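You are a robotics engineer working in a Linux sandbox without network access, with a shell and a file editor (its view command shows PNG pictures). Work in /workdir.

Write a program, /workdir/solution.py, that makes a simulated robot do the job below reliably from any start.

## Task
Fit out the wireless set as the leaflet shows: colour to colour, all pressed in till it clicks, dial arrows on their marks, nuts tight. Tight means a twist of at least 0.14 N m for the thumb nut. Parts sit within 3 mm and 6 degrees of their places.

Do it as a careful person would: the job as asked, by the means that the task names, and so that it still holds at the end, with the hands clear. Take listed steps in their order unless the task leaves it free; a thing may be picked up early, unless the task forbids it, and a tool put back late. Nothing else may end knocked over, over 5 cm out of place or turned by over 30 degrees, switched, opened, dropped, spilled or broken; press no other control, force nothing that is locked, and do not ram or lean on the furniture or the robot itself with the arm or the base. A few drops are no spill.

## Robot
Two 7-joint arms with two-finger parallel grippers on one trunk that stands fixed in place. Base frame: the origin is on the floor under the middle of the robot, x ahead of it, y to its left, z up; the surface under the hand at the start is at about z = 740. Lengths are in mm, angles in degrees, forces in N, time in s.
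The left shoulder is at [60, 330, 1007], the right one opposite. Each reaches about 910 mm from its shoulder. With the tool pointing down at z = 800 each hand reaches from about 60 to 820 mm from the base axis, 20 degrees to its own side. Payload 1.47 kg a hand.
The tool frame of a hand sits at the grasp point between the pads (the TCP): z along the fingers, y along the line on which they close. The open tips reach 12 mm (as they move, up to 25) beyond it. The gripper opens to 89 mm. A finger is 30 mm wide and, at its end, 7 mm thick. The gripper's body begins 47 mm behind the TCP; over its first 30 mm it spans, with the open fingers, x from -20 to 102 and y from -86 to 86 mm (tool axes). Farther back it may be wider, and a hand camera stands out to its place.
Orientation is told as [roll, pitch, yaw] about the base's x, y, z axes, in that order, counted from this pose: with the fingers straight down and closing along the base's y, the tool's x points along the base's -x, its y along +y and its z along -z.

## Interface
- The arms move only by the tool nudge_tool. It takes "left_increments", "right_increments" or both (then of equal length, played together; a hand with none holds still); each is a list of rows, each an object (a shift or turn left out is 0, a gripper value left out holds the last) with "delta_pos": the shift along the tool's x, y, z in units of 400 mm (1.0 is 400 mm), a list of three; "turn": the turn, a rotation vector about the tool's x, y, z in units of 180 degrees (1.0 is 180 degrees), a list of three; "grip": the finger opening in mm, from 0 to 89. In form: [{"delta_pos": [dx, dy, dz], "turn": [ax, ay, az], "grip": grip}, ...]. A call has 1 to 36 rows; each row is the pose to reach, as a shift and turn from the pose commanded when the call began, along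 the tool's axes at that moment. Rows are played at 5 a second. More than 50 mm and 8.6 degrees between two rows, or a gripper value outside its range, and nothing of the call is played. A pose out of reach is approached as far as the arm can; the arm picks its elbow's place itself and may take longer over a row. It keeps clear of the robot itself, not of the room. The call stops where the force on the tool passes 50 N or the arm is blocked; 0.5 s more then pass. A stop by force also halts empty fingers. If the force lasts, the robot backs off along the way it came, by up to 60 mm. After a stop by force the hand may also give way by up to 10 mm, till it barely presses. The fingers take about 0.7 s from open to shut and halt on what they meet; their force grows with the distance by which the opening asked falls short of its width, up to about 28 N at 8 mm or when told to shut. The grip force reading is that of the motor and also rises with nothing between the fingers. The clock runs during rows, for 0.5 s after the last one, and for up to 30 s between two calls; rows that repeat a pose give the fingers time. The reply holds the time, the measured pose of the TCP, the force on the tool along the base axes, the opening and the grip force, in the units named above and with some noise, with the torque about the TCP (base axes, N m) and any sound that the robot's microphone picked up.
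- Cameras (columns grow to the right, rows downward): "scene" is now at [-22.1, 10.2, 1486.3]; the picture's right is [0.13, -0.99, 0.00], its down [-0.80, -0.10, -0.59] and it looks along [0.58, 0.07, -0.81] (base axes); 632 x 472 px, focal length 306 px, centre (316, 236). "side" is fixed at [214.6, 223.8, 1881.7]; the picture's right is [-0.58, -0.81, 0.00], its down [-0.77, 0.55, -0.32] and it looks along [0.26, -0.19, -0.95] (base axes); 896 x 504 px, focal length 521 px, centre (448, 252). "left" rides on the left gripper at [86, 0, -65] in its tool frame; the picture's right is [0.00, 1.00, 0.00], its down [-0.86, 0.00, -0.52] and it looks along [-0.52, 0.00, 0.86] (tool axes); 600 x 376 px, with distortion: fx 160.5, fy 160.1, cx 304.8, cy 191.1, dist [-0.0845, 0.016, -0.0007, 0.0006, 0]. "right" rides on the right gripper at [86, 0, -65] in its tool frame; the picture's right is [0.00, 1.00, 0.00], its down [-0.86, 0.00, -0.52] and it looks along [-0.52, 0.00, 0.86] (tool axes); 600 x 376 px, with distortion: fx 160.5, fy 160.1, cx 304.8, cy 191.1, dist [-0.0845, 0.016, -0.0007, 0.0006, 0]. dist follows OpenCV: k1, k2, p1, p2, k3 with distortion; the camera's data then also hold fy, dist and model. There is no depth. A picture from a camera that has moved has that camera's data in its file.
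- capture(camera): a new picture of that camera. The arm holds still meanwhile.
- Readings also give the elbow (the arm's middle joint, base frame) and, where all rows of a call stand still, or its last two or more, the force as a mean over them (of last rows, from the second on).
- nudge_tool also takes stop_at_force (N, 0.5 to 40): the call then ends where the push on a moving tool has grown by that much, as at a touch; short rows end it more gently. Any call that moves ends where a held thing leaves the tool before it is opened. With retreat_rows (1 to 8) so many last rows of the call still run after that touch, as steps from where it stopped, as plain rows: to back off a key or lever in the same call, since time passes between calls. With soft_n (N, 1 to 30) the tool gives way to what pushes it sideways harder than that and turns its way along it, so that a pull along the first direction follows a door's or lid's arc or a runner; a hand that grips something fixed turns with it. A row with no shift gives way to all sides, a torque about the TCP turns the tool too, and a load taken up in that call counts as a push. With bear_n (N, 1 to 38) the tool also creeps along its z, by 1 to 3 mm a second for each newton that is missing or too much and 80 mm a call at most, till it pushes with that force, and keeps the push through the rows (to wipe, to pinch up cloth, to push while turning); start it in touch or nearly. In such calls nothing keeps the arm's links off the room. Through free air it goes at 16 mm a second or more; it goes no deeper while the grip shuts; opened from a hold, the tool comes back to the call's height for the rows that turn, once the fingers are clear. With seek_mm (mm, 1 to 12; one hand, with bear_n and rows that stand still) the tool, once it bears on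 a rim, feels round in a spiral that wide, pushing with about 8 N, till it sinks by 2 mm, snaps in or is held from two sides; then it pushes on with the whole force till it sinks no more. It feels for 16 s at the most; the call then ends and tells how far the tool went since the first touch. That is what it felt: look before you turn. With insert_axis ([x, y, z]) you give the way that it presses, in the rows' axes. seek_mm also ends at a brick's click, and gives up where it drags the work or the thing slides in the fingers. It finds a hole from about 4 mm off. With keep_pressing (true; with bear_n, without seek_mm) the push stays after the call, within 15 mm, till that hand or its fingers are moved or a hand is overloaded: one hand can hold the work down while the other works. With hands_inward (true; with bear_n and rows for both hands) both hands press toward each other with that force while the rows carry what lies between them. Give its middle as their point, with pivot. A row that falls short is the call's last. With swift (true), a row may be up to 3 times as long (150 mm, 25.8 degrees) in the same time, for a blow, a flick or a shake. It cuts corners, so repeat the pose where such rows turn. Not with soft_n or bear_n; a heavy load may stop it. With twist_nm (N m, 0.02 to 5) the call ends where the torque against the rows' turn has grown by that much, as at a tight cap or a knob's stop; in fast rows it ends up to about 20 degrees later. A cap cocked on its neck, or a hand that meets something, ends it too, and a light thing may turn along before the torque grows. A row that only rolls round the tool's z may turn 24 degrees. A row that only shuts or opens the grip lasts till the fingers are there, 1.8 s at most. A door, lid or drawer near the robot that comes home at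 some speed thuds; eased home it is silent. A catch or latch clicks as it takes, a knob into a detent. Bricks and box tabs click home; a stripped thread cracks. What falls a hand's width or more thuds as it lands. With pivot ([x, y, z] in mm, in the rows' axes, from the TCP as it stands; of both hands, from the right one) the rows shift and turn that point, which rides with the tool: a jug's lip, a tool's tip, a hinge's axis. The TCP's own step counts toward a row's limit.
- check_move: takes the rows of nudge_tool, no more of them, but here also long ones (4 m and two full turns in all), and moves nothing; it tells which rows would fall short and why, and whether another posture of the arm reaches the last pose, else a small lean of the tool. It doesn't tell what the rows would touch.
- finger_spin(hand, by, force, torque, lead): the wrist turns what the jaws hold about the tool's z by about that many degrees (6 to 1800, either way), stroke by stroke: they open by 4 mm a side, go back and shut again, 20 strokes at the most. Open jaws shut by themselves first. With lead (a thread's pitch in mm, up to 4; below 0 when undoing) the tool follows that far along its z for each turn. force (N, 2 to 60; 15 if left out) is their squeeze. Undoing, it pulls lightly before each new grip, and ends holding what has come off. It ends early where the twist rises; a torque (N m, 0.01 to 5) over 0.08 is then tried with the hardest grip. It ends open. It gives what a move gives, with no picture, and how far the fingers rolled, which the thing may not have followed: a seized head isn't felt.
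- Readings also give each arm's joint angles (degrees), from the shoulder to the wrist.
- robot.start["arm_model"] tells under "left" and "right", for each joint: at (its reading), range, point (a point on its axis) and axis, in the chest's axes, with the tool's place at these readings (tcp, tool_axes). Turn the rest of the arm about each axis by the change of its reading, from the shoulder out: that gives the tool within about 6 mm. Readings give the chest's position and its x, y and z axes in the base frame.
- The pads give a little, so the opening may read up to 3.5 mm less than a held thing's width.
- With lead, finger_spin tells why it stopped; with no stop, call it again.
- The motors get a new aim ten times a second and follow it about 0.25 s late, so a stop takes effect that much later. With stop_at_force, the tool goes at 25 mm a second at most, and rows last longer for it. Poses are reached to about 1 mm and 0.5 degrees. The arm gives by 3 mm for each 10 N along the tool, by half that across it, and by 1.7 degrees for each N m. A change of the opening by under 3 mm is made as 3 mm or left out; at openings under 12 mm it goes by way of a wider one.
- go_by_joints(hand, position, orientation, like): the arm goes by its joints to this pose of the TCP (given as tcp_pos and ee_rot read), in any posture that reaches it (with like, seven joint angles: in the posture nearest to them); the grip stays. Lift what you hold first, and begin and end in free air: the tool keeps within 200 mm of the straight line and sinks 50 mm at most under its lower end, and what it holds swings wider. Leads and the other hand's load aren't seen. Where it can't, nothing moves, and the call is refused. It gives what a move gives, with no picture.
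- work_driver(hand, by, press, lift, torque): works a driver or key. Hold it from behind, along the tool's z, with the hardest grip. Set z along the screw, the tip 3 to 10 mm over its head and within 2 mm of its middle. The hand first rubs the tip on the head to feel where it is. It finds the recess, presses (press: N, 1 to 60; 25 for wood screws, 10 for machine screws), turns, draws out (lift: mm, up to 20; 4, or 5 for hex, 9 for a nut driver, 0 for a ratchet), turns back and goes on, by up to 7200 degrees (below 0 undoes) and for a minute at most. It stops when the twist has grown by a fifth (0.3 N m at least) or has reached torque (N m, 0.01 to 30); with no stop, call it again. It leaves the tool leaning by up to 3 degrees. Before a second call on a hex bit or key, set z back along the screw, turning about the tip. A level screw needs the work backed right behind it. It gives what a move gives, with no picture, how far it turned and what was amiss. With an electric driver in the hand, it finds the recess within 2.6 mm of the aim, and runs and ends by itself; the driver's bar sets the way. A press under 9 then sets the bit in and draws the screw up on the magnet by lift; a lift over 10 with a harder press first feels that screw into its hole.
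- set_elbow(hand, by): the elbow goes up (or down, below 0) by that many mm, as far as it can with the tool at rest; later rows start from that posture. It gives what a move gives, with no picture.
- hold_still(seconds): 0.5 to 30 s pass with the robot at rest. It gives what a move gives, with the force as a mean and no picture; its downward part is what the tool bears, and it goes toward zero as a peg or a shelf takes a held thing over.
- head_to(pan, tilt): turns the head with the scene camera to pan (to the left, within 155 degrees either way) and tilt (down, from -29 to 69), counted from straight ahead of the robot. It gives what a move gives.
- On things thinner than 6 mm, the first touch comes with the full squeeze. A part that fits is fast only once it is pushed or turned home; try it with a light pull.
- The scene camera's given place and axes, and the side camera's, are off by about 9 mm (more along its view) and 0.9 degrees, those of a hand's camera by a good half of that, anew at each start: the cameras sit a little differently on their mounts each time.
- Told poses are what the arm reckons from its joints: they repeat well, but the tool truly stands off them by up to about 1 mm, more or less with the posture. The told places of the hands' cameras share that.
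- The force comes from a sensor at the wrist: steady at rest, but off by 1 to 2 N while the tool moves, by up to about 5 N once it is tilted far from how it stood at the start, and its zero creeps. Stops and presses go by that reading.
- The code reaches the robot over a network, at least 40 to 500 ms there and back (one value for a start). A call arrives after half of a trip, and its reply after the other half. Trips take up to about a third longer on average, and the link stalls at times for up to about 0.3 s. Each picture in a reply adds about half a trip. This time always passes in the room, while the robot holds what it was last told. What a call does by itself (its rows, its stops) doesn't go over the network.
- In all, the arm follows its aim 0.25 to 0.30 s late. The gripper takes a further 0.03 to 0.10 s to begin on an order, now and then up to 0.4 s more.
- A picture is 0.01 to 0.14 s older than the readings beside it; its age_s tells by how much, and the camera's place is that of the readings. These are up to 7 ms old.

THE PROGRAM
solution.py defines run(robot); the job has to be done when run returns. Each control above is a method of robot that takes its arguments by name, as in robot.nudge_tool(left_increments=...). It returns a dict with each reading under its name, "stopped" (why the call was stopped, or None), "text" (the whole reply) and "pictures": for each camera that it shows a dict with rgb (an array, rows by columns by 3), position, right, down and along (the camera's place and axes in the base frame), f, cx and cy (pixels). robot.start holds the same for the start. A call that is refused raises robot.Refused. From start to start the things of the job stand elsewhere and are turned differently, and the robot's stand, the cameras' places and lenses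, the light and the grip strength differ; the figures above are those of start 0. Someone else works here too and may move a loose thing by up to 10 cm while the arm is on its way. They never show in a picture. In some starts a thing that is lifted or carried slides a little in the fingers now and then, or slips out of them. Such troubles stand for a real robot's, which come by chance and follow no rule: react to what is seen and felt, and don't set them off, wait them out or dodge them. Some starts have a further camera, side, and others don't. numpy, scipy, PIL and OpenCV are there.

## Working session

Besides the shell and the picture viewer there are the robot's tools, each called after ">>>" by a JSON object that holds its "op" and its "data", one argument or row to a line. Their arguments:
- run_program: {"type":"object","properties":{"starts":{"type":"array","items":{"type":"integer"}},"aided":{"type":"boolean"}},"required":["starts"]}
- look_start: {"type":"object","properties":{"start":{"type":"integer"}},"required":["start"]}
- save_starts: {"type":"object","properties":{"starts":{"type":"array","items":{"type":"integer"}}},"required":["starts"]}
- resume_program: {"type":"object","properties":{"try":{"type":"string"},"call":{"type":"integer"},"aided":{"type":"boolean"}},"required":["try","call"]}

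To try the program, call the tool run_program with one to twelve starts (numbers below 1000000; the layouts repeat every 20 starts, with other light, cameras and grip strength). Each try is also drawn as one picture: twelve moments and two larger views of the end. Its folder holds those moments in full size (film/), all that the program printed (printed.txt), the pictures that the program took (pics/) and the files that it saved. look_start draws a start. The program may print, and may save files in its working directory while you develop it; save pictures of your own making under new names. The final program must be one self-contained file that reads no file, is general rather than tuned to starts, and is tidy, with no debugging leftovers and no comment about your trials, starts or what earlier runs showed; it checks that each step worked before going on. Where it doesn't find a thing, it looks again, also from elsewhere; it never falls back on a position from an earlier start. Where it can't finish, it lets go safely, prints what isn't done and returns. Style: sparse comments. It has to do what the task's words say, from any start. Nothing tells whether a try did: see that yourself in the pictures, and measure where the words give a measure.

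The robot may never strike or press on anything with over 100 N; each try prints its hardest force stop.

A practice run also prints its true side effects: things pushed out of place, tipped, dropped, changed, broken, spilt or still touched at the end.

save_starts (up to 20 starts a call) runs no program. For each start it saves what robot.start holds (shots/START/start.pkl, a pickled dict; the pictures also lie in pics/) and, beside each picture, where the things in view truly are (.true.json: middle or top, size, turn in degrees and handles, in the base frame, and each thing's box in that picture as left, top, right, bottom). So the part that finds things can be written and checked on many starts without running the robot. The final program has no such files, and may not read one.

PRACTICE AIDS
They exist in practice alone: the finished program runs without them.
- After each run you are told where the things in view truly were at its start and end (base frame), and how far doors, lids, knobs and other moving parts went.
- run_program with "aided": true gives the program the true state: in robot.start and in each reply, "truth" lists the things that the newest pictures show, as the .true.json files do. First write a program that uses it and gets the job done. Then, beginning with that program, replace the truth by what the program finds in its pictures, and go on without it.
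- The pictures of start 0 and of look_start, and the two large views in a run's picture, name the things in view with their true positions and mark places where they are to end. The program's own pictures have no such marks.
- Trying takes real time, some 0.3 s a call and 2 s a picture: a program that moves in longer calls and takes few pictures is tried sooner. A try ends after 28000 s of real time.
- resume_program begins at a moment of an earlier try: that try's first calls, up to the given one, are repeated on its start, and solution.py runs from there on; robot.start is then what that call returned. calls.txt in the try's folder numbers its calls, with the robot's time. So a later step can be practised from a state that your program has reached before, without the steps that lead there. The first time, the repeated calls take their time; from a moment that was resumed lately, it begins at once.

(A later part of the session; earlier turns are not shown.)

```bash
cd /workdir && wc -l src/*.py
```

```text
gripper (tool frame): pad 30 wide x37 long, 7 thick at tip(9 from 10 back); tip(w)=12+sqrt(55^2-(35.5-(89-w)/2)^2)-42; knuckle z -18..-45, y w/2-2..w/2+17; linkage corner z-50,y=w/2+40;
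 body z<-47: y+-48, x+-20 widening to +-38 at z-140; camera = 20mm cube centred (91.7,0,-74.4) on a stalk => camera-low tilt up to ~42deg on a table, camera-high ~65
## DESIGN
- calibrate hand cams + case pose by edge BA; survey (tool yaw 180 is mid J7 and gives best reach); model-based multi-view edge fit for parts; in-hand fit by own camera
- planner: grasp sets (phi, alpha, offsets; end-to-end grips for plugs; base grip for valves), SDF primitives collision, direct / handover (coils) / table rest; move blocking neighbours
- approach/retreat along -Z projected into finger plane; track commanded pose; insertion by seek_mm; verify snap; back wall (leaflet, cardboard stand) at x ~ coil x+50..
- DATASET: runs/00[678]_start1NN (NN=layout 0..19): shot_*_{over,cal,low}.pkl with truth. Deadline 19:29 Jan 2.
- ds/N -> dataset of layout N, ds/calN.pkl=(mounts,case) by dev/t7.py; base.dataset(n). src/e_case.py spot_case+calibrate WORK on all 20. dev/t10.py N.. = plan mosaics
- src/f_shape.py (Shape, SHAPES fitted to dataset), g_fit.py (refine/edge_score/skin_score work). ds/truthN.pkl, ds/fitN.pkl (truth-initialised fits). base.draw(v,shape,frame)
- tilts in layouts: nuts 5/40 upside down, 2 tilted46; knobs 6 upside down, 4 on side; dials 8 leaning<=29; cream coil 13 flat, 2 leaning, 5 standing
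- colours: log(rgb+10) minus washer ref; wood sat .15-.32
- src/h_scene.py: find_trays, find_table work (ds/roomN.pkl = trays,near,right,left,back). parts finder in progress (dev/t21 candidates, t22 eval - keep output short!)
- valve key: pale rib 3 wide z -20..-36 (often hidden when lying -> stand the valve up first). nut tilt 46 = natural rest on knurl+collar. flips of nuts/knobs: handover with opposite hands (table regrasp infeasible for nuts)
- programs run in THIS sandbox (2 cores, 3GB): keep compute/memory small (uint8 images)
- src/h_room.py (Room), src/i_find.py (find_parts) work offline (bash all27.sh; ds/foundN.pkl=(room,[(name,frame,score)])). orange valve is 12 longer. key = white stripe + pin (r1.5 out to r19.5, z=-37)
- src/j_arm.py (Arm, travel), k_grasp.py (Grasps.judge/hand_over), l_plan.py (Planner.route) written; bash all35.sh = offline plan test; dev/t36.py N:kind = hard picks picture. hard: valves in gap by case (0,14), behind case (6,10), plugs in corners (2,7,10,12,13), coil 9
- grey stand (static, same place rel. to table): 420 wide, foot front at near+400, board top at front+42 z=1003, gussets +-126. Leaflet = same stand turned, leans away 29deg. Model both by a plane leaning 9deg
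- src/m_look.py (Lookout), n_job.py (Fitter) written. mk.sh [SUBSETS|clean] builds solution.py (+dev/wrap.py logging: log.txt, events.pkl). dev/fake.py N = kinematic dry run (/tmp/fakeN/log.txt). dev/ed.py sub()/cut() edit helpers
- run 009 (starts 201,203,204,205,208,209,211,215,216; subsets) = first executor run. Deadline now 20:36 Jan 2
    99 src/a_geom.py
    66 src/b_kin.py
    88 src/c_solid.py
    83 src/d_view.py
   128 src/e_case.py
   133 src/f_shape.py
    93 src/g_fit.py
   128 src/h_room.py
   204 src/i_find.py
   179 src/j_arm.py
   120 src/k_grasp.py
   145 src/l_plan.py
   226 src/m_look.py
   272 src/n_job.py
  1964 total
```

```bash
cd /workdir && cat src/n_job.py
```

```text
# ---------------------------------------------------------------- handling

def widest(tool, width, world, most=20):
    """The opening, up to so much over this width, that leaves the most room on both sides of each finger."""
    openings = np.minimum(width + np.arange(4, most + 1, 1.0), 89)
    fingers = np.array([finger_spheres(opening) for opening in openings])
    tops = world.frames[:, 2, 3] + dot(np.abs(world.frames[:, 2, :3]), world.halves)
    gaps = clearance(tool, fingers, world[tops > carry(tool, fingers[0, :8, :3])[:, 2].min()])
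    return openings[np.minimum(gaps, (openings - width) / 2).argmax()]


def way_out(arm, tool, width, world, length=45.0):
    """The freest straight way out of this pose for the fingers, as a shift."""
    angles = np.arange(-90, 91, 10)
    ways = spin(Y, angles) @ -Z @ tool[:3, :3].T
    frames = shifted(tool, ways[:, None] * (length * np.linspace(0.15, 1, 9) ** 2)[:, None])
    gaps = np.minimum(clearance(frames, finger_spheres(width), world), clearance(frames, BODY, world))
    merit = np.minimum(gaps, 4).min(axis=1) + np.minimum(gaps, 20).mean(axis=1) / 5 + ways[:, 2] - np.abs(angles) / 150
    return length * ways[np.argmax(merit - np.minimum(arm.reach(frames[:, -1], Solids())[0], 50) / 10)]


class Fitter(Lookout):
    def close_on(self, part, grip):
        """Bring the open fingers about the part and shut them."""
        arm, kind, giver = grip.arm, part.kind, self.other(grip.arm)
        tool = part.frame @ grip.frame
        world = self.planner.world(part).near(tool[:3, 3], 350) + (gripper_solids(giver.width).moved(giver.tool) if giver.load else Solids())
        opening = widest(tool, grip.width, world)
        away = way_out(arm, tool, opening, world + part.solids)
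        self.go(arm, shifted(tool, away), tool)
        views, cover = [arm.capture()], world.grown(-0.7).near(tool[:3, 3], 200)
        slack = stiff(1.5, 1.0) if giver.load else stiff((3, 3, 0.3), 0.5)
        frame = refine(kind.shape, part.frame[None], views, (3, 2, 1.5), cover, slack)
        if not giver.load and match(kind, frame, views, cover)[0] < 0.5 * min(part.score, kind.sure):
            raise Trouble(f"the {kind.name} has moved")
        tool = shifted(tool, frame[0, :3, 3] - part.frame[:3, 3])
        arm.nudge(shifted(tool, away), shifted(tool, away / 2), grip=opening, step=12)
        arm.nudge(tool, stop_at_force=7, step=4)
        short = np.linalg.norm(arm.tool[:3, 3] - tool[:3, 3])
        if short < 3:
            arm.grip(0)
        if short >= 3 or not -4.5 < arm.width - grip.width < 3:
            arm.grip(opening)
            arm.nudge(shifted(tool, away), step=10)
            raise Trouble(f"the {kind.name} was not caught")
        arm.load, arm.hold, arm.grasp = part, inverse(grip.frame), grip

    def check_load(self, arm):
        if arm.load and arm.width < arm.grasp.width - 7:
            part, arm.load = arm.load, None
            part.frame, part.fell_at = None, part.frame[:3, 3]
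            raise Trouble(f"the {part.kind.name} slipped out")

    def pick_up(self, part, grip):
        arm = grip.arm
        self.use(arm)
        self.close_on(part, grip)
        arm.nudge(shifted(arm.aim, 12 * Z), step=4)
        arm.nudge(shifted(arm.aim, 45 * Z), step=20)
        self.check_load(arm)

    def study_hold(self, arm, helped=False):
        """See how the part sits in the fingers, with the other hand's camera too if helped or in doubt; gives the own view."""
        self.check_load(arm)
        part, views = arm.load, [arm.capture()]
        for helped in (helped, True):
            if helped:
                views += self.look(part.frame[:3, 3], 20, 2, [self.other(arm)], wanted=[-arm.tool[:3, 0] + 0.3 * Z], downs=(5, 25, 45), distances=(100, 140))
            cover = gripper_solids(arm.width).grown(0.5).moved(arm.tool)
            starts = arm.tool @ np.array([twist([x, 0, z, 0, tilt, 0]) for x, z, tilt in SLIDES]) @ arm.hold
            frames = refine(part.kind.shape, starts, views, (4, 3, 2, 1.5, 1), cover, stiff((2, 0.5, 2), (0.5, 4, 0.5), arm.tool[:3, :3]))
            scores = match(part.kind, frames, views, cover) * np.r_[1.08, np.ones(len(frames) - 1)]
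            frame, moved = frames[scores.argmax()], np.abs(untwist(inverse(part.frame) @ frames[scores.argmax()]))
            if helped or (scores.max() > 0.7 * part.kind.sure and moved[:3].max() < 3 and moved[3:].max() < 6):
                break
        if scores.max() > 0.5 * part.kind.sure:
            part.frame, arm.hold = frame, inverse(arm.tool) @ frame
        if helped:
            self.park(self.other(arm))
        return views[0]

    def let_go(self, arm):
        part, arm.load, giver = arm.load, None, self.other(arm)
        world = self.planner.world(part).near(arm.tool[:3, 3], 350) + (gripper_solids(giver.width).moved(giver.tool) if giver.load else Solids())
        opening = widest(arm.tool, arm.grasp.width, world, 14)
        arm.grip(opening)
        away = way_out(arm, arm.tool, opening, world + part.solids, 50)
        arm.nudge(shifted(arm.aim, away / 5), shifted(arm.aim, away), step=8)

    def hand_over(self, giver, grip):
        part, taker, world = giver.load, grip.arm, self.planner.world()
        self.study_hold(giver)
        middle = np.array([self.room.near + 130, np.clip(self.room.case[1, 3], 0, 60), 0])
        frames = pose(Rotation.random(1500, 0).as_matrix(), middle + self.planner.dice.uniform((-50, -60, 930), (50, 60, 1050), (1500, 3)))
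        tools = [frames @ inverse(giver.hold), frames @ grip.frame]
        facing = sum(arm.side * tool[:, 1, 2] + np.maximum(tool[:, 2, 2], 0) for arm, tool in zip((giver, taker), tools))
        facing[np.minimum(*(clearance(tool, BODY, world + TRUNK) for tool in tools)) < 45] = np.inf
        best = np.argsort(facing)[:250]
        (first, q), (second, _) = (arm.reach(tool[best], world, arm.q, cling=0.5) for arm, tool in zip((giver, taker), tools))
        pick = np.argmin(first + second + frames[best, 2, 3] / 100)
        if np.isinf(first[pick] + second[pick]):
            raise Trouble("the hands can't meet")
        self.go(giver, tools[0][best[pick]])
        self.study_hold(giver)
        self.close_on(part, grip)
        self.let_go(giver)
        self.check_load(taker)
        self.park(giver)

    def hover(self, arm, targets, height):
        """Carry the part to so high above the handiest of these poses; gives that pose."""
        tools, world = targets @ inverse(arm.hold), self.planner.world()
        gaps = np.minimum(clearance(tools, finger_spheres(arm.width + 4), world), clearance(tools, BODY, world) / 2)
        cost = arm.reach(shifted(tools, 40 * Z), self.room.walls(), arm.q)[0] + np.maximum(5 - gaps, 0) ** 2 / 3 + (angle_between(tools[:, :3, 2], -Z) / 60) ** 2
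        if np.isinf(cost.min()) or gaps[cost.argmin()] < -1:
            raise Trouble("there is no room for the hand")
        self.use(arm)
        tool = tools[cost.argmin()]
        self.go(arm, shifted(tool, (height + 15) * Z), tool)
        arm.nudge(shifted(tool, height * Z), step=10)
        return targets[cost.argmin()]

    def lay_down(self, arm, targets):
        part, target = arm.load, self.hover(arm, targets, 15)
        self.study_hold(arm)
        tool = target @ inverse(arm.hold)
        arm.nudge(shifted(tool, 15 * Z), shifted(tool, 4 * Z), step=8)
        arm.nudge(shifted(tool, -6 * Z), stop_at_force=3, step=1.2)
        self.let_go(arm)
        part.frame = target

    def follow_case(self, view):
        """The case's frame as this view shows it."""
        cover = union(part.solids for part in self.parts).grown(1).moved(inverse(self.room.case))
        case, agreeing = calibrate([view], self.room.case, (), (5, 3, 2), cover)
        return case if agreeing.sum() > 25 and agreeing.mean() > 0.5 else self.room.case

    def insert(self, arm, seat, target):
        """Feel the held part into its seat and push; gives whether it clicked."""
        part, kind = arm.load, seat.kind
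        spins = pose(spin(Z, [0])) if kind.sort in ("dial", "valve") else kind.grasps.copies
        target, clicks = self.hover(arm, target @ spins, seat.entry + 12), arm.clicks
        for trial in range(3):
            view = self.study_hold(arm, trial > 0)
            home = self.follow_case(view) @ inverse(self.room.case) @ target
            tool = home @ inverse(arm.hold)
            arm.nudge(shifted(tool, (seat.entry + 12) * Z), shifted(tool, (seat.entry + 3) * Z), step=6)
            arm.bear(seat.force, 3 + trial)
            self.check_load(arm)
            if arm.clicks > clicks or part.frame[2, 3] < home[2, 3] + seat.entry - 4:
                return arm.clicks > clicks
            arm.nudge(shifted(tool, (seat.entry + 12) * Z), step=6)
        raise Trouble(f"the {kind.name} did not go in")

    def stand_over(self, place, width, part):
        """Bring the handier hand, pointing down at this opening, above the place; gives the arm and its pose with the tips there."""
        tools, world = pose(spin(Z, np.arange(0, 360, 15)) @ TOOL_DOWN, place + tip_reach(width) * Z), self.planner.world(part)
        gaps = np.minimum(clearance(tools, finger_spheres(width), world), clearance(tools, BODY, world) / 2)
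        costs = np.array([arm.reach(shifted(tools, 35 * Z), self.room.walls(), arm.q, cling=2.0)[0] for arm in self.arms]) + np.maximum(6 - gaps, 0) ** 2 / 3
        arm, tool = self.arms[costs.min(axis=1).argmin()], tools[costs.min(axis=0).argmin()]
        self.use(arm)
        arm.grip(width)
        self.go(arm, shifted(tool, 35 * Z), tool)
        return arm, tool

    def press_home(self, part):
        """Press on the part's top with shut fingers; gives whether it clicked."""
        top = carry(part.frame, part.kind.shape.hull)[:, 2].max()
        arm, tool = self.stand_over(np.r_[part.frame[:2, 3], top], 0, part)
        clicks = arm.clicks
        arm.nudge(shifted(tool, 8 * Z), step=10)
        arm.nudge(shifted(tool, -24 * Z), stop_at_force=38, step=1.2)
        arm.nudge(shifted(tool, 35 * Z), step=10)
        return arm.clicks > clicks

    def tighten(self, part):
        """Spin the nut down its stud; gives whether it came tight."""
        arm, tool = self.stand_over(part.frame[:3, 3] - 3.5 * Z, 32, part)
        arm.nudge(tool, stop_at_force=8, step=5)
        for _ in range(4):
            reply = arm.call("finger_spin", hand=arm.hand, by=1800, torque=0.2, lead=0.8)
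            arm.aim = arm.tool
            if reply["stopped"]:
                break
        sunk = tool[2, 3] - arm.tool[2, 3]
        arm.nudge(shifted(arm.aim, 45 * Z), step=12)
        return "torque" in (reply["stopped"] or "") and sunk > 2

    def sits(self, part, seat, count=2):
        """Whether close pictures show the part in its seat."""
        kind, home = part.kind, self.room.case @ seat.frame
        views = self.look(home[:3, 3], np.linalg.norm(kind.shape.hull, axis=1).max(), count, without=[part], downs=(35, 52))
        cover = (self.room.blocks() + union(other.solids for other in self.parts if other is not part)).grown(-0.7)
        frames = refine(kind.shape, shifted(home, np.outer((0, 4, 8), Z)), views, (4, 3, 2, 1.5), cover, stiff((1, 1, 4), 3))
        scores = match(kind, frames, views, cover)
        part.frame, part.score = frames[scores.argmax()], scores.max()
        return part.score > 0.6 * kind.sure and np.linalg.norm(part.frame[:3, 3] - home[:3, 3]) < 2.5

    def bring(self, part, move):
        arm = move.grips[-1].arm
        self.pick_up(part, move.grips[0])
        if len(move.grips) > 1:
            self.hand_over(move.grips[0].arm, move.grips[1])
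        if not move.seat:
            return self.lay_down(arm, move.target @ (part.kind.grasps.copies if abs(move.target[2, 2]) > 0.99 else pose()[None]))
        seat = move.seat
        seat.fast = self.insert(arm, seat, move.target) or part.kind.name == "link"
        self.let_go(arm)
        part.seat = seat
        if not seat.fast:
            seat.fast = self.tighten(part) if part.kind.name == "nut" else self.press_home(part)
        seat.done = self.sits(part, seat)

    def advance(self, seat):
        """One more move toward filling the seat."""
        part = self.locate(seat.kind)
        part.troubles += 1
        move = self.planner.route(part, seat, self.inspect(part))
        for neighbour in self.planner.in_the_way(part) if move.cost > 14 else ():
            if np.isfinite(self.planner.put_aside(neighbour, part.frame[:3, 3]).cost):
                self.inspect(neighbour)
                part, move = neighbour, self.planner.put_aside(neighbour, part.frame[:3, 3])
                break
        if np.isinf(move.cost):
            raise Trouble(f"the {part.kind.name} can't be taken")
        self.bring(part, move)
        part.troubles = 0

    def recover(self):
        """Put down whatever is held, and look for whatever fell."""
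        for arm in self.arms:
            with suppress(Trouble):
                self.check_load(arm)
            if arm.load and self.other(arm).load:
                self.let_go(arm)
            elif arm.load:
                part, world = arm.load, self.planner.world()
                rests = [rest @ part.kind.grasps.copies for tilt in part.kind.rests if tilt != 46
                         for rest in self.planner.resting_places(part, tilt, part.frame[:3, 3], world, 2)]
                self.lay_down(arm, np.concatenate(rests))
        for part in self.parts:
            if part.fell_at is not None:
                place, part.fell_at = part.fell_at, None
                self.seek_near(part, place)

    def fit_out(self, seats):
        self.survey()
        for seat in seats:
            for _ in range(6):
                if any(part.seat is seat for part in self.parts):
                    break
                try:
                    self.advance(seat)
                except Trouble:
                    with suppress(Trouble):
                        self.recover()
        for arm in self.arms:
            self.park(arm)


SLIDES = [(0, 0, 0), (4, 0, 0), (-4, 0, 0), (0, 4, 0), (0, -4, 0), (0, 0, 12), (0, 0, -12)]


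def run(robot):
    seats = leaflet()
    try:
        Fitter(robot).fit_out(seats)
    except Trouble as trouble:
        print("Gave up:", trouble)
    for seat in seats:
        if not (seat.done and seat.fast):
            print("Not done:", seat.kind.name)
```

```bash
cd /workdir && cat src/m_look.py src/l_plan.py
```

```text
# ---------------------------------------------------------------- looking

PARKED = (330, 440, 1130)
VALVE_KEY = Shape(2).block((12.7, 13.1), (-1.5, 1.5), (-35, -21), "white").block((13, 19.5), (-1.5, 1.5), (-38.5, -35.5), "white")


def eye_pose(eye, yaw, down):
    """The tool pose that brings its camera to this place, looking along the yaw and so many degrees down."""
    rot = spin(Z, yaw) @ spin(Y, np.subtract(down, 58.8)) @ TOOL_DOWN
    return pose(rot, eye - turned(rot, CAMERA[:3, 3]))


def stiff(shift, turn, rot=np.eye(3)):
    """A stiffness for refine, from how far a pose may be off along and about the axes of rot."""
    axes = np.kron(np.eye(2), rot)
    return axes @ np.diag(4 / np.square(np.r_[np.broadcast_to(shift, 3), np.broadcast_to(turn, 3)])) @ axes.T


def best_spin(kind, frame, views, cover, span=180):
    """The frame spun about its axis to where the arrow or key shows, and how plainly it shows."""
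    shape, cover = (VALVE_KEY, cover + kind.shape.solids.grown(-1).moved(frame)) if kind.sort == "valve" else (kind.shape, cover)
    frames = frame @ pose(spin(Z, np.arange(-span, span, 1.5)))
    scores = np.sqrt(edge_score(shape, frames, views, cover) * skin_score(shape, frames, views, cover))
    return frames[scores.argmax()], scores.max()


class Lookout:
    """Keeps track of where things are, and moves the arms among them."""

    def __init__(self, robot):
        state = dict(robot.start)
        self.arms = [Arm(robot, hand, state) for hand in HANDS]
        self.parts = [Part(seat.kind) for seat in leaflet()]
        self.room, self.planner, self.ghosts, self.sweeps = None, None, [], 0

    def other(self, arm):
        return self.arms[arm is self.arms[0]]

    def world(self, arm, *without):
        things = self.planner.world(*without) if self.planner else box((200, 1500), (-1500, 1500), (0, 1010))
        return things + self.other(arm).solids()

    def cover(self, *without):
        return self.planner.world(*without).grown(-0.7)

    def go(self, arm, tool, then=None):
        """Travel to the tool pose, in a posture that also suits the pose that is to follow."""
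        world = self.world(arm)
        large = world[world.halves.max(axis=1) > 50]
        first, (q,) = arm.reach((tool if then is None else then)[None], large, arm.q, 2.5)
        second, (q,) = arm.reach(tool[None], large, q, 1.25, 6.0)
        if np.isinf(first + second):
            raise Trouble("out of reach")
        arm.travel(q, tool, world, self.room.inside if arm.load else None)

    def park(self, arm):
        place = np.multiply(PARKED, (1, arm.side, 1))
        if np.linalg.norm(arm.tool[:3, 3] - place) > 20:
            tools = pose(spin(Z, np.arange(0, 360, 30)) @ TOOL_DOWN, place)
            self.go(arm, tools[arm.reach(tools, Solids(), arm.q, cling=3.0)[0].argmin()])

    def use(self, arm):
        """Have the other arm keep out of this one's way."""
        if not self.other(arm).load:
            self.park(self.other(arm))

    def together(self, tools):
        """Both hands move in straight lines, and each takes a picture."""
        count = max(len(arm.rows([tool], step=45)) for arm, tool in zip(self.arms, tools))
        rows = [arm.rows([tool], 89, 45, count) for arm, tool in zip(self.arms, tools)]
        reply = self.arms[0].call("nudge_tool", **{f"{hand}_increments": own + own[-1:] * 2 for hand, own in zip(HANDS, rows)})
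        for arm, tool in zip(self.arms, tools):
            arm.arrive(tool, reply)
        return [arm.capture() for arm in self.arms]

    def overview(self):
        """Views from high above, and the case's frame as they show it."""
        views = []
        for x, apart, yaw, down in ((314, 330, 0, 59), (560, 340, 180, 79), (480, 250, 180, 85), (640, 420, 180, 70)):
            for arm in self.arms:
                self.go(arm, eye_pose([x, 70 + arm.side * apart, 1160], yaw, down))
                views.append(arm.capture())
            if len(views) >= 4:
                case, likeness = spot_case(views)
                if likeness > 0.2:
                    return views, case
        raise Trouble("the set was not found")

    def view_panel(self, case):
        views = []
        for arm in self.arms:
            self.use(arm)
            for yaw, down in ((-100, 60), (-140, 85), (180, 50), (130, 85), (90, 75)):
                eye = case[:3, 3] + (-20, 80 * arm.side, PANEL) - 195 * spin(Z, arm.side * yaw) @ spin(Y, down) @ X
                tool = eye_pose(np.minimum(eye, (self.room.far - 45, 1e4, 1e4)), arm.side * yaw, down)
                with suppress(Trouble):
                    self.go(arm, shifted(tool, max(0, 40 - clearance(tool, arm.spheres(), self.planner.world())) * Z))
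                    views.append(arm.capture())
        return views

    def survey(self):
        """Find the set, tune the cameras on its panel, and find the parts."""
        views, case = self.overview()
        self.room = Room(case, find_trays(views, case))
        self.room.extras = box((0, 1500), (-1500, 1500), (0, 865))
        self.planner = Planner(self.room, self.arms, self.parts)
        close = self.view_panel(case)
        self.room.case, agreeing = calibrate(close, case, [arm.camera for arm in self.arms])
        if agreeing.mean() < 0.5:
            raise Trouble("the panel was not recognised")
        for arm in self.arms:
            balance(close, self.room.case, arm.camera)
        self.room.trays = find_trays(views, self.room.case)
        low = self.sweep()
        self.room.measure(views + low)
        self.room.measure_back(views + low, Solids())
        self.find(self.parts, low)
        self.room.measure_back(views + low, union(part.solids for part in self.parts))

    def sweep(self):
        """Low views all over the table, from other places each time."""
        (_, right, _), (far, left, _) = self.room.spread()
        ahead, aside, down = ((0, 0, 74), (-40, 70, 88), (20, -60, 58))[self.sweeps % 3]
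        self.sweeps += 1
        height = 1000 if any(part.seat and part.kind.sort in ("coil", "valve") for part in self.parts) else 972
        xs, ys = far + ahead - np.array([50, 150, 250, 350]), np.linspace(left + 30, right - 30, 6) + aside
        stops = [[eye_pose([x, ys[lane + k], height + down - 74], 180, down) for k in (0, 3)] for lane in range(3) for x in xs[::(-1) ** lane]]
        for arm, tool in zip(self.arms, stops[0]):
            self.go(arm, tool)
        return [view for tools in stops for view in self.together(tools)]

    def find(self, parts, views, near=None):
        """Look for these parts in the views, all over the table or about a place."""
        room = self.room
        low, high = np.array([room.near, room.right, 0]), np.array([room.far + 70, room.left, PANEL + 1 if self.sweeps > 1 else TRAY + 1])
        if near is not None:
            low, high = np.maximum(low, near - 170), np.r_[np.minimum(high, near + 170)[:2], PANEL + 1]
        for part in parts:
            part.frame = None
        find_parts(parts, [part for part in self.parts if part not in parts] + self.ghosts, views, room, low, high)

    def look(self, place, size, count, arms=None, without=(), wanted=(), downs=(35, 52, 70), distances=(90, 125, 170)):
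        """Pictures of a place from several sides, the first ones from about the wanted directions."""
        yaw, down, distance, aside, lower = np.array(list(itertools.product(range(0, 360, 30), downs, distances, (-35, 0, 35), (0, 15)))).T
        rays = spin(Z, yaw) @ spin(Y, down) @ X
        eyes = place - rays * (distance + size)[:, None]
        tools, spheres = eye_pose(eyes, yaw + aside, down + lower), np.r_[finger_spheres(89)[np.r_[0:8, 34:46]], BODY]
        points = place + np.r_[circle(5) * 0.6, [0.4 * Z]] * size
        hidden = self.cover(*without).near(place, 200).hide(*np.broadcast_arrays(points, eyes[:, None])).mean(axis=1)
        cost = distance / 40 + np.abs(aside) / 50 + 8 * hidden
        tips = carry(tools, spheres[:8, :3])
        cost[(clearance(tools, spheres, self.planner.world()) < 15) | np.any(tips[..., 2] < self.room.level(tips) + 40, axis=1)] = np.inf
        views, wanted = [], list(wanted)
        for _ in range(count + 4):
            extra = angle_between(-rays, wanted[len(views)]) / 12 if len(views) < len(wanted) else 0
            best = np.argsort(cost + extra)[:150]
            costs = np.array([arm.reach(tools[best], self.room.walls(), arm.q)[0] + (cost + extra)[best] + 2 * (bool(views) and arm.camera is not views[-1].camera)
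                              + 99 * (clearance(tools[best], spheres, self.other(arm).solids() if self.other(arm).load else Solids()) < 20) for arm in arms or self.arms])
            if len(views) == count or costs.min() > 99:
                break
            arm, pick = (arms or self.arms)[costs.min(axis=1).argmin()], best[costs.min(axis=0).argmin()]
            cost[pick] = np.inf
            with suppress(Trouble):
                self.use(arm)
                if arm.width < 85:
                    arm.grip(89)
                self.go(arm, tools[pick])
                views.append(arm.capture())
                cost += 9 * np.maximum(1 - angle_between(rays, rays[pick]) / 85, 0) ** 2
        return views

    def size_up(self, part, views):
        """Fit the part afresh near where it was taken to be; gives whether it is there."""
        kind, place = part.kind, part.frame[:3, 3]
        cover, ground = self.cover(part).near(place, 200), self.planner.world(part).near(place, 90)
        fits = [polish(kind, part.frame[None], views, cover, ground)]
        if kind.round and (kind.sort != "valve" or fits[0][1] < kind.sure):
            patch = kind.patches[0]
            fits.append(fit_at(kind, patch, carry(fits[0][0], patch.anchors).mean(axis=0), views, cover, ground))
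        frame, part.score = max(fits, key=lambda fit: fit[1])
        if part.score > 0.75 * kind.sure:
            part.frame = frame
        return part.score > 0.75 * kind.sure

    def inspect(self, part):
        """Make sure of the part's pose from close by; gives whether its arrow or key, if it has one, is known too."""
        kind, place, axis = part.kind, part.frame[:3, 3], part.frame[:3, 2]
        size = np.linalg.norm(kind.shape.hull, axis=1).max()
        ends = [axis + 0.6 * Z, 0.6 * Z - axis] if kind.name == "knob" and abs(axis[2]) < 0.6 else []
        views = self.look(place, size, 3, without=[part], wanted=ends)
        if not (views and self.size_up(part, views)):
            self.ghosts.append(Part(kind, part.frame))
            part.frame = None
            self.seek_near(part, place)
            raise Trouble(f"the {kind.name} was not where it had been seen")
        if kind.sort not in ("valve", "dial"):
            return True
        if part.frame[2, 2] < (0.97 if kind.sort == "valve" else 0.3):
            return False
        for _ in range(3):
            frame, plainness = best_spin(kind, part.frame, views, self.cover(part).near(place, 200))
            if plainness > 0.3:
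                part.frame = frame
                return True
            views += self.look(place, size, 1, without=[part], wanted=[0.7 * Z - unit(sum(unit(view.eye - place) for view in views) * (1, 1, 0))])
        return False

    def seek_near(self, part, place):
        place = place * (1, 1, 0) + (self.room.level(place) + 15) * Z
        views = self.look(place, 70, 4, downs=(55, 75), distances=(130, 160))
        self.ghosts, ghosts = [], self.ghosts
        self.find([part], views, place)
        self.ghosts = ghosts

    def locate(self, kind):
        """The loose part of this kind that was seen best; sweeps the table for it if need be."""
        for _ in range(3):
            loose = [part for part in self.parts if not part.seat]
            seen = [part for part in loose if part.kind is kind and part.frame is not None]
            if seen:
                return max(seen, key=lambda part: part.score - part.troubles)
            self.find([part for part in loose if part.frame is None], self.sweep())
            self.ghosts = []
        raise Trouble(f"no {kind.name} was found")


# ---------------------------------------------------------------- planning

@dataclass(eq=False)
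class Seat:
    """Where a part belongs, in the case's frame, and how far above that it enters."""
    kind: Kind
    frame: np.ndarray
    entry: float
    done: bool = False
    fast: bool = False

    @property
    def force(self):
        return 10 if self.kind.name in ("link", "nut") else 30


def leaflet():
    steps = [("link", np.mean(STUDS, axis=0), 829.5, 17, np.eye(3))]
    steps += [("nut", stud, 839.5, 12, np.eye(3)) for stud in STUDS]
    steps += [("cartridge", CLIPS, 831, 14, spin(Y, 90))]
    steps += [("knob", shaft, 832.5, 13, np.eye(3)) for shaft in KNOB_SHAFTS]
    steps += [("dial", shaft, 832.5, 13, np.eye(3)) for shaft in DIAL_SHAFTS]
    steps += [(f"{paint} plug", place, 839.4, 11, np.eye(3)) for paint, *place in PLUG_SOCKETS]
    steps += [(f"{paint} coil", place, 844.5 + COIL_RADII[paint], 12, np.eye(3)) for paint, *place in COIL_SOCKETS]
    steps += [(f"{paint} valve", place, 867, 17, spin(Z, -90)) for paint, *place in VALVE_SOCKETS]
    return [Seat(KINDS[name], pose(rot, [*place, z]), entry) for name, place, z, entry, rot in steps]


@dataclass
class Grip:
    arm: Arm
    frame: np.ndarray
    width: float


@dataclass
class Move:
    """A part's way from where it lies to a seat or a resting place, by one grip or by two with a change of hands."""
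    cost: float = np.inf
    grips: tuple = ()
    target: np.ndarray = None
    seat: Seat = None


class Planner:
    def __init__(self, room, arms, parts):
        self.room, self.arms, self.parts, self.dice = room, arms, parts, np.random.default_rng(0)

    def world(self, *without):
        held = [arm.load for arm in self.arms]
        return self.room.ground() + self.room.walls() + union(part.solids for part in self.parts if part not in (*without, *held))

    def join(self, part, taking, giving, target, keyed):
        """The best move, given the costs of the grasps where the part lies and at the target."""
        grasps, spare = part.kind.grasps, inverse(part.frame) @ levelled(part.kind, part.frame)
        free = giving if keyed else np.broadcast_to(giving.min(axis=1, keepdims=True), giving.shape)
        total = taking + free
        arm, index = np.divmod(total.argmin(), total[0].size)
        cost, holds = total.min(), [(arm, index)]
        for first, second in ((0, 1), (1, 0)):
            if taking[first].min() + free[second].min() + 4.5 < cost:
                pair, take, give = grasps.hand_over(taking[first], free[second], self.dice)
                if pair + 3 < cost:
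                    cost, holds = pair + 3, [(first, take), (second, give)]
        if np.isinf(cost):
            return Move()
        arm, (copy, k) = holds[-1][0], np.divmod(holds[-1][1], len(grasps.frames))
        if not keyed:
            target = target @ grasps.copies[giving[arm, :, k].argmin()] @ inverse(grasps.copies[copy])
        grips = [Grip(self.arms[arm], spare @ grasps.frame(index), grasps.width[index % len(grasps.frames)]) for arm, index in holds]
        return Move(cost, grips, target @ inverse(spare))

    def resting_places(self, part, tilt, toward, world, count=5):
        """Poses in open places on the table, the trays or the panel, the handiest first."""
        room, shape = self.room, part.kind.shape
        points = shape.hull @ spin(Y, tilt).T
        radius, height = np.linalg.norm(points[:, :2], axis=1).max(), -points[:, 2].min()
        spots = level_grid(pose(pos=[(room.near + room.far) / 2, (room.left + room.right) / 2, 0]),
                           (room.far - room.near) / 2, (room.left - room.right) / 2, 0, 15).reshape(-1, 3)
        spots[:, 2] = room.level(spots)
        rims = spots[:, None] + circle(8) * (radius + 12)
        spots = spots[np.all((room.level(rims) == spots[:, 2:]) & room.inside(rims, 20), axis=1)]
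        distances = world.distances(spots + 10 * Z)
        rise = world.frames[:, 2, 3] + dot(np.abs(world.frames[:, 2, :3]), world.halves) - spots[:, 2:]
        space, elbow_room = (np.where(rise > least, distances, 1e3).min(axis=1) - radius for least in (2, 60))
        cost = np.linalg.norm(spots - toward, axis=1) / 250 - np.minimum(space, 50) / 25 - np.minimum(elbow_room, 130) / 50 + (spots[:, 2] > TRAY)
        chosen = []
        for spot in spots[space > 8][np.argsort(cost[space > 8])]:
            if len(chosen) < count and all(np.linalg.norm(spot - other) > 110 for other in chosen):
                chosen.append(spot)
        yaws = (0,) if tilt % 180 == 0 and part.kind.round else (0, 180, 90, 270)
        return [pose(spin(Z, yaw) @ spin(Y, tilt), spot + height * Z) for spot in chosen for yaw in yaws]

    def route(self, part, seat, ready=True):
        """The next move that brings the part toward its seat; one that is not ready has to be stood up first."""
        kind, grasps, world = part.kind, part.kind.grasps, self.world(part)
        start = levelled(kind, part.frame)
        taking = grasps.judge(start, world, self.arms)
        if np.isinf(taking.min()):
            return Move()
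        keyed = kind.sort in ("dial", "valve") and ready
        home = self.room.case @ seat.frame @ (inverse(part.frame) @ start if keyed else pose())
        lever = np.linalg.norm((grasps.centre @ seat.frame[:3, :3].T)[:, :2], axis=1) / 15
        homes = [home, home @ REVERSE][:1 + (kind.name == "cartridge")]
        givings = [grasps.judge(frame, world, self.arms, {"nut": 1, "valve": 31}.get(kind.sort, 65), 38) + lever for frame in homes]
        best = min((self.join(part, taking, giving, frame, keyed) for frame, giving in zip(homes, givings) if ready), key=lambda move: move.cost, default=Move())
        best.seat, onward = seat, np.min(givings, axis=(0, 2))
        for rest in self.resting_places(part, kind.rests[0], (start + home)[:3, 3] / 2, world) if best.cost > 8 else ():
            there = grasps.judge(rest, world, self.arms)
            rest_of_way = np.min(there.min(axis=1) + onward) + 1
            if np.isinf(rest_of_way) and np.isinf(best.cost):
                rest_of_way = there.min() + 30
            if taking.min() + there.min() + rest_of_way < best.cost:
                move = self.join(part, taking, there, rest, False)
                move.cost += rest_of_way
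                best = min(best, move, key=lambda move: move.cost)
            if best.cost < taking.min() + onward.min() + 9:
                break
        return best

    def put_aside(self, part, away_from):
        """A move that lays the part down in the open, much as it lies now."""
        kind, world = part.kind, self.world(part)
        start = levelled(kind, part.frame)
        taking, best = kind.grasps.judge(start, world, self.arms), Move()
        tilt = kind.rests[(spin(Y, np.array(kind.rests))[:, 2] @ start[2, :3]).argmax()]
        tilts = dict.fromkeys([kind.rests[0]] if kind.sort == "coil" or tilt == 46 else [kind.rests[0], tilt])
        for tilt in tilts if np.isfinite(taking.min()) else ():
            for rest in self.resting_places(part, tilt, start[:3, 3], world + post(90, TABLE, PANEL, *away_from[:2]), 3):
                best = min(best, self.join(part, taking, kind.grasps.judge(rest, world, self.arms), rest, False), key=lambda move: move.cost)
                if best.cost < taking.min() + 6:
                    return best
        return best

    def in_the_way(self, part):
        """Loose neighbours without which the part could be taken much more safely, the worst first."""
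        def best(*without):
            return part.kind.grasps.judge(levelled(part.kind, part.frame), self.world(part, *without), self.arms).min()

        near = [other for other in self.parts if other is not part and not other.seat and other.solids.distance(part.frame[:3, 3]) < 90]
        if not near or best(*near) + 4 >= best():
            return []
        return sorted(near, key=lambda other: (best(other), other.solids.distance(part.frame[:3, 3])))
```

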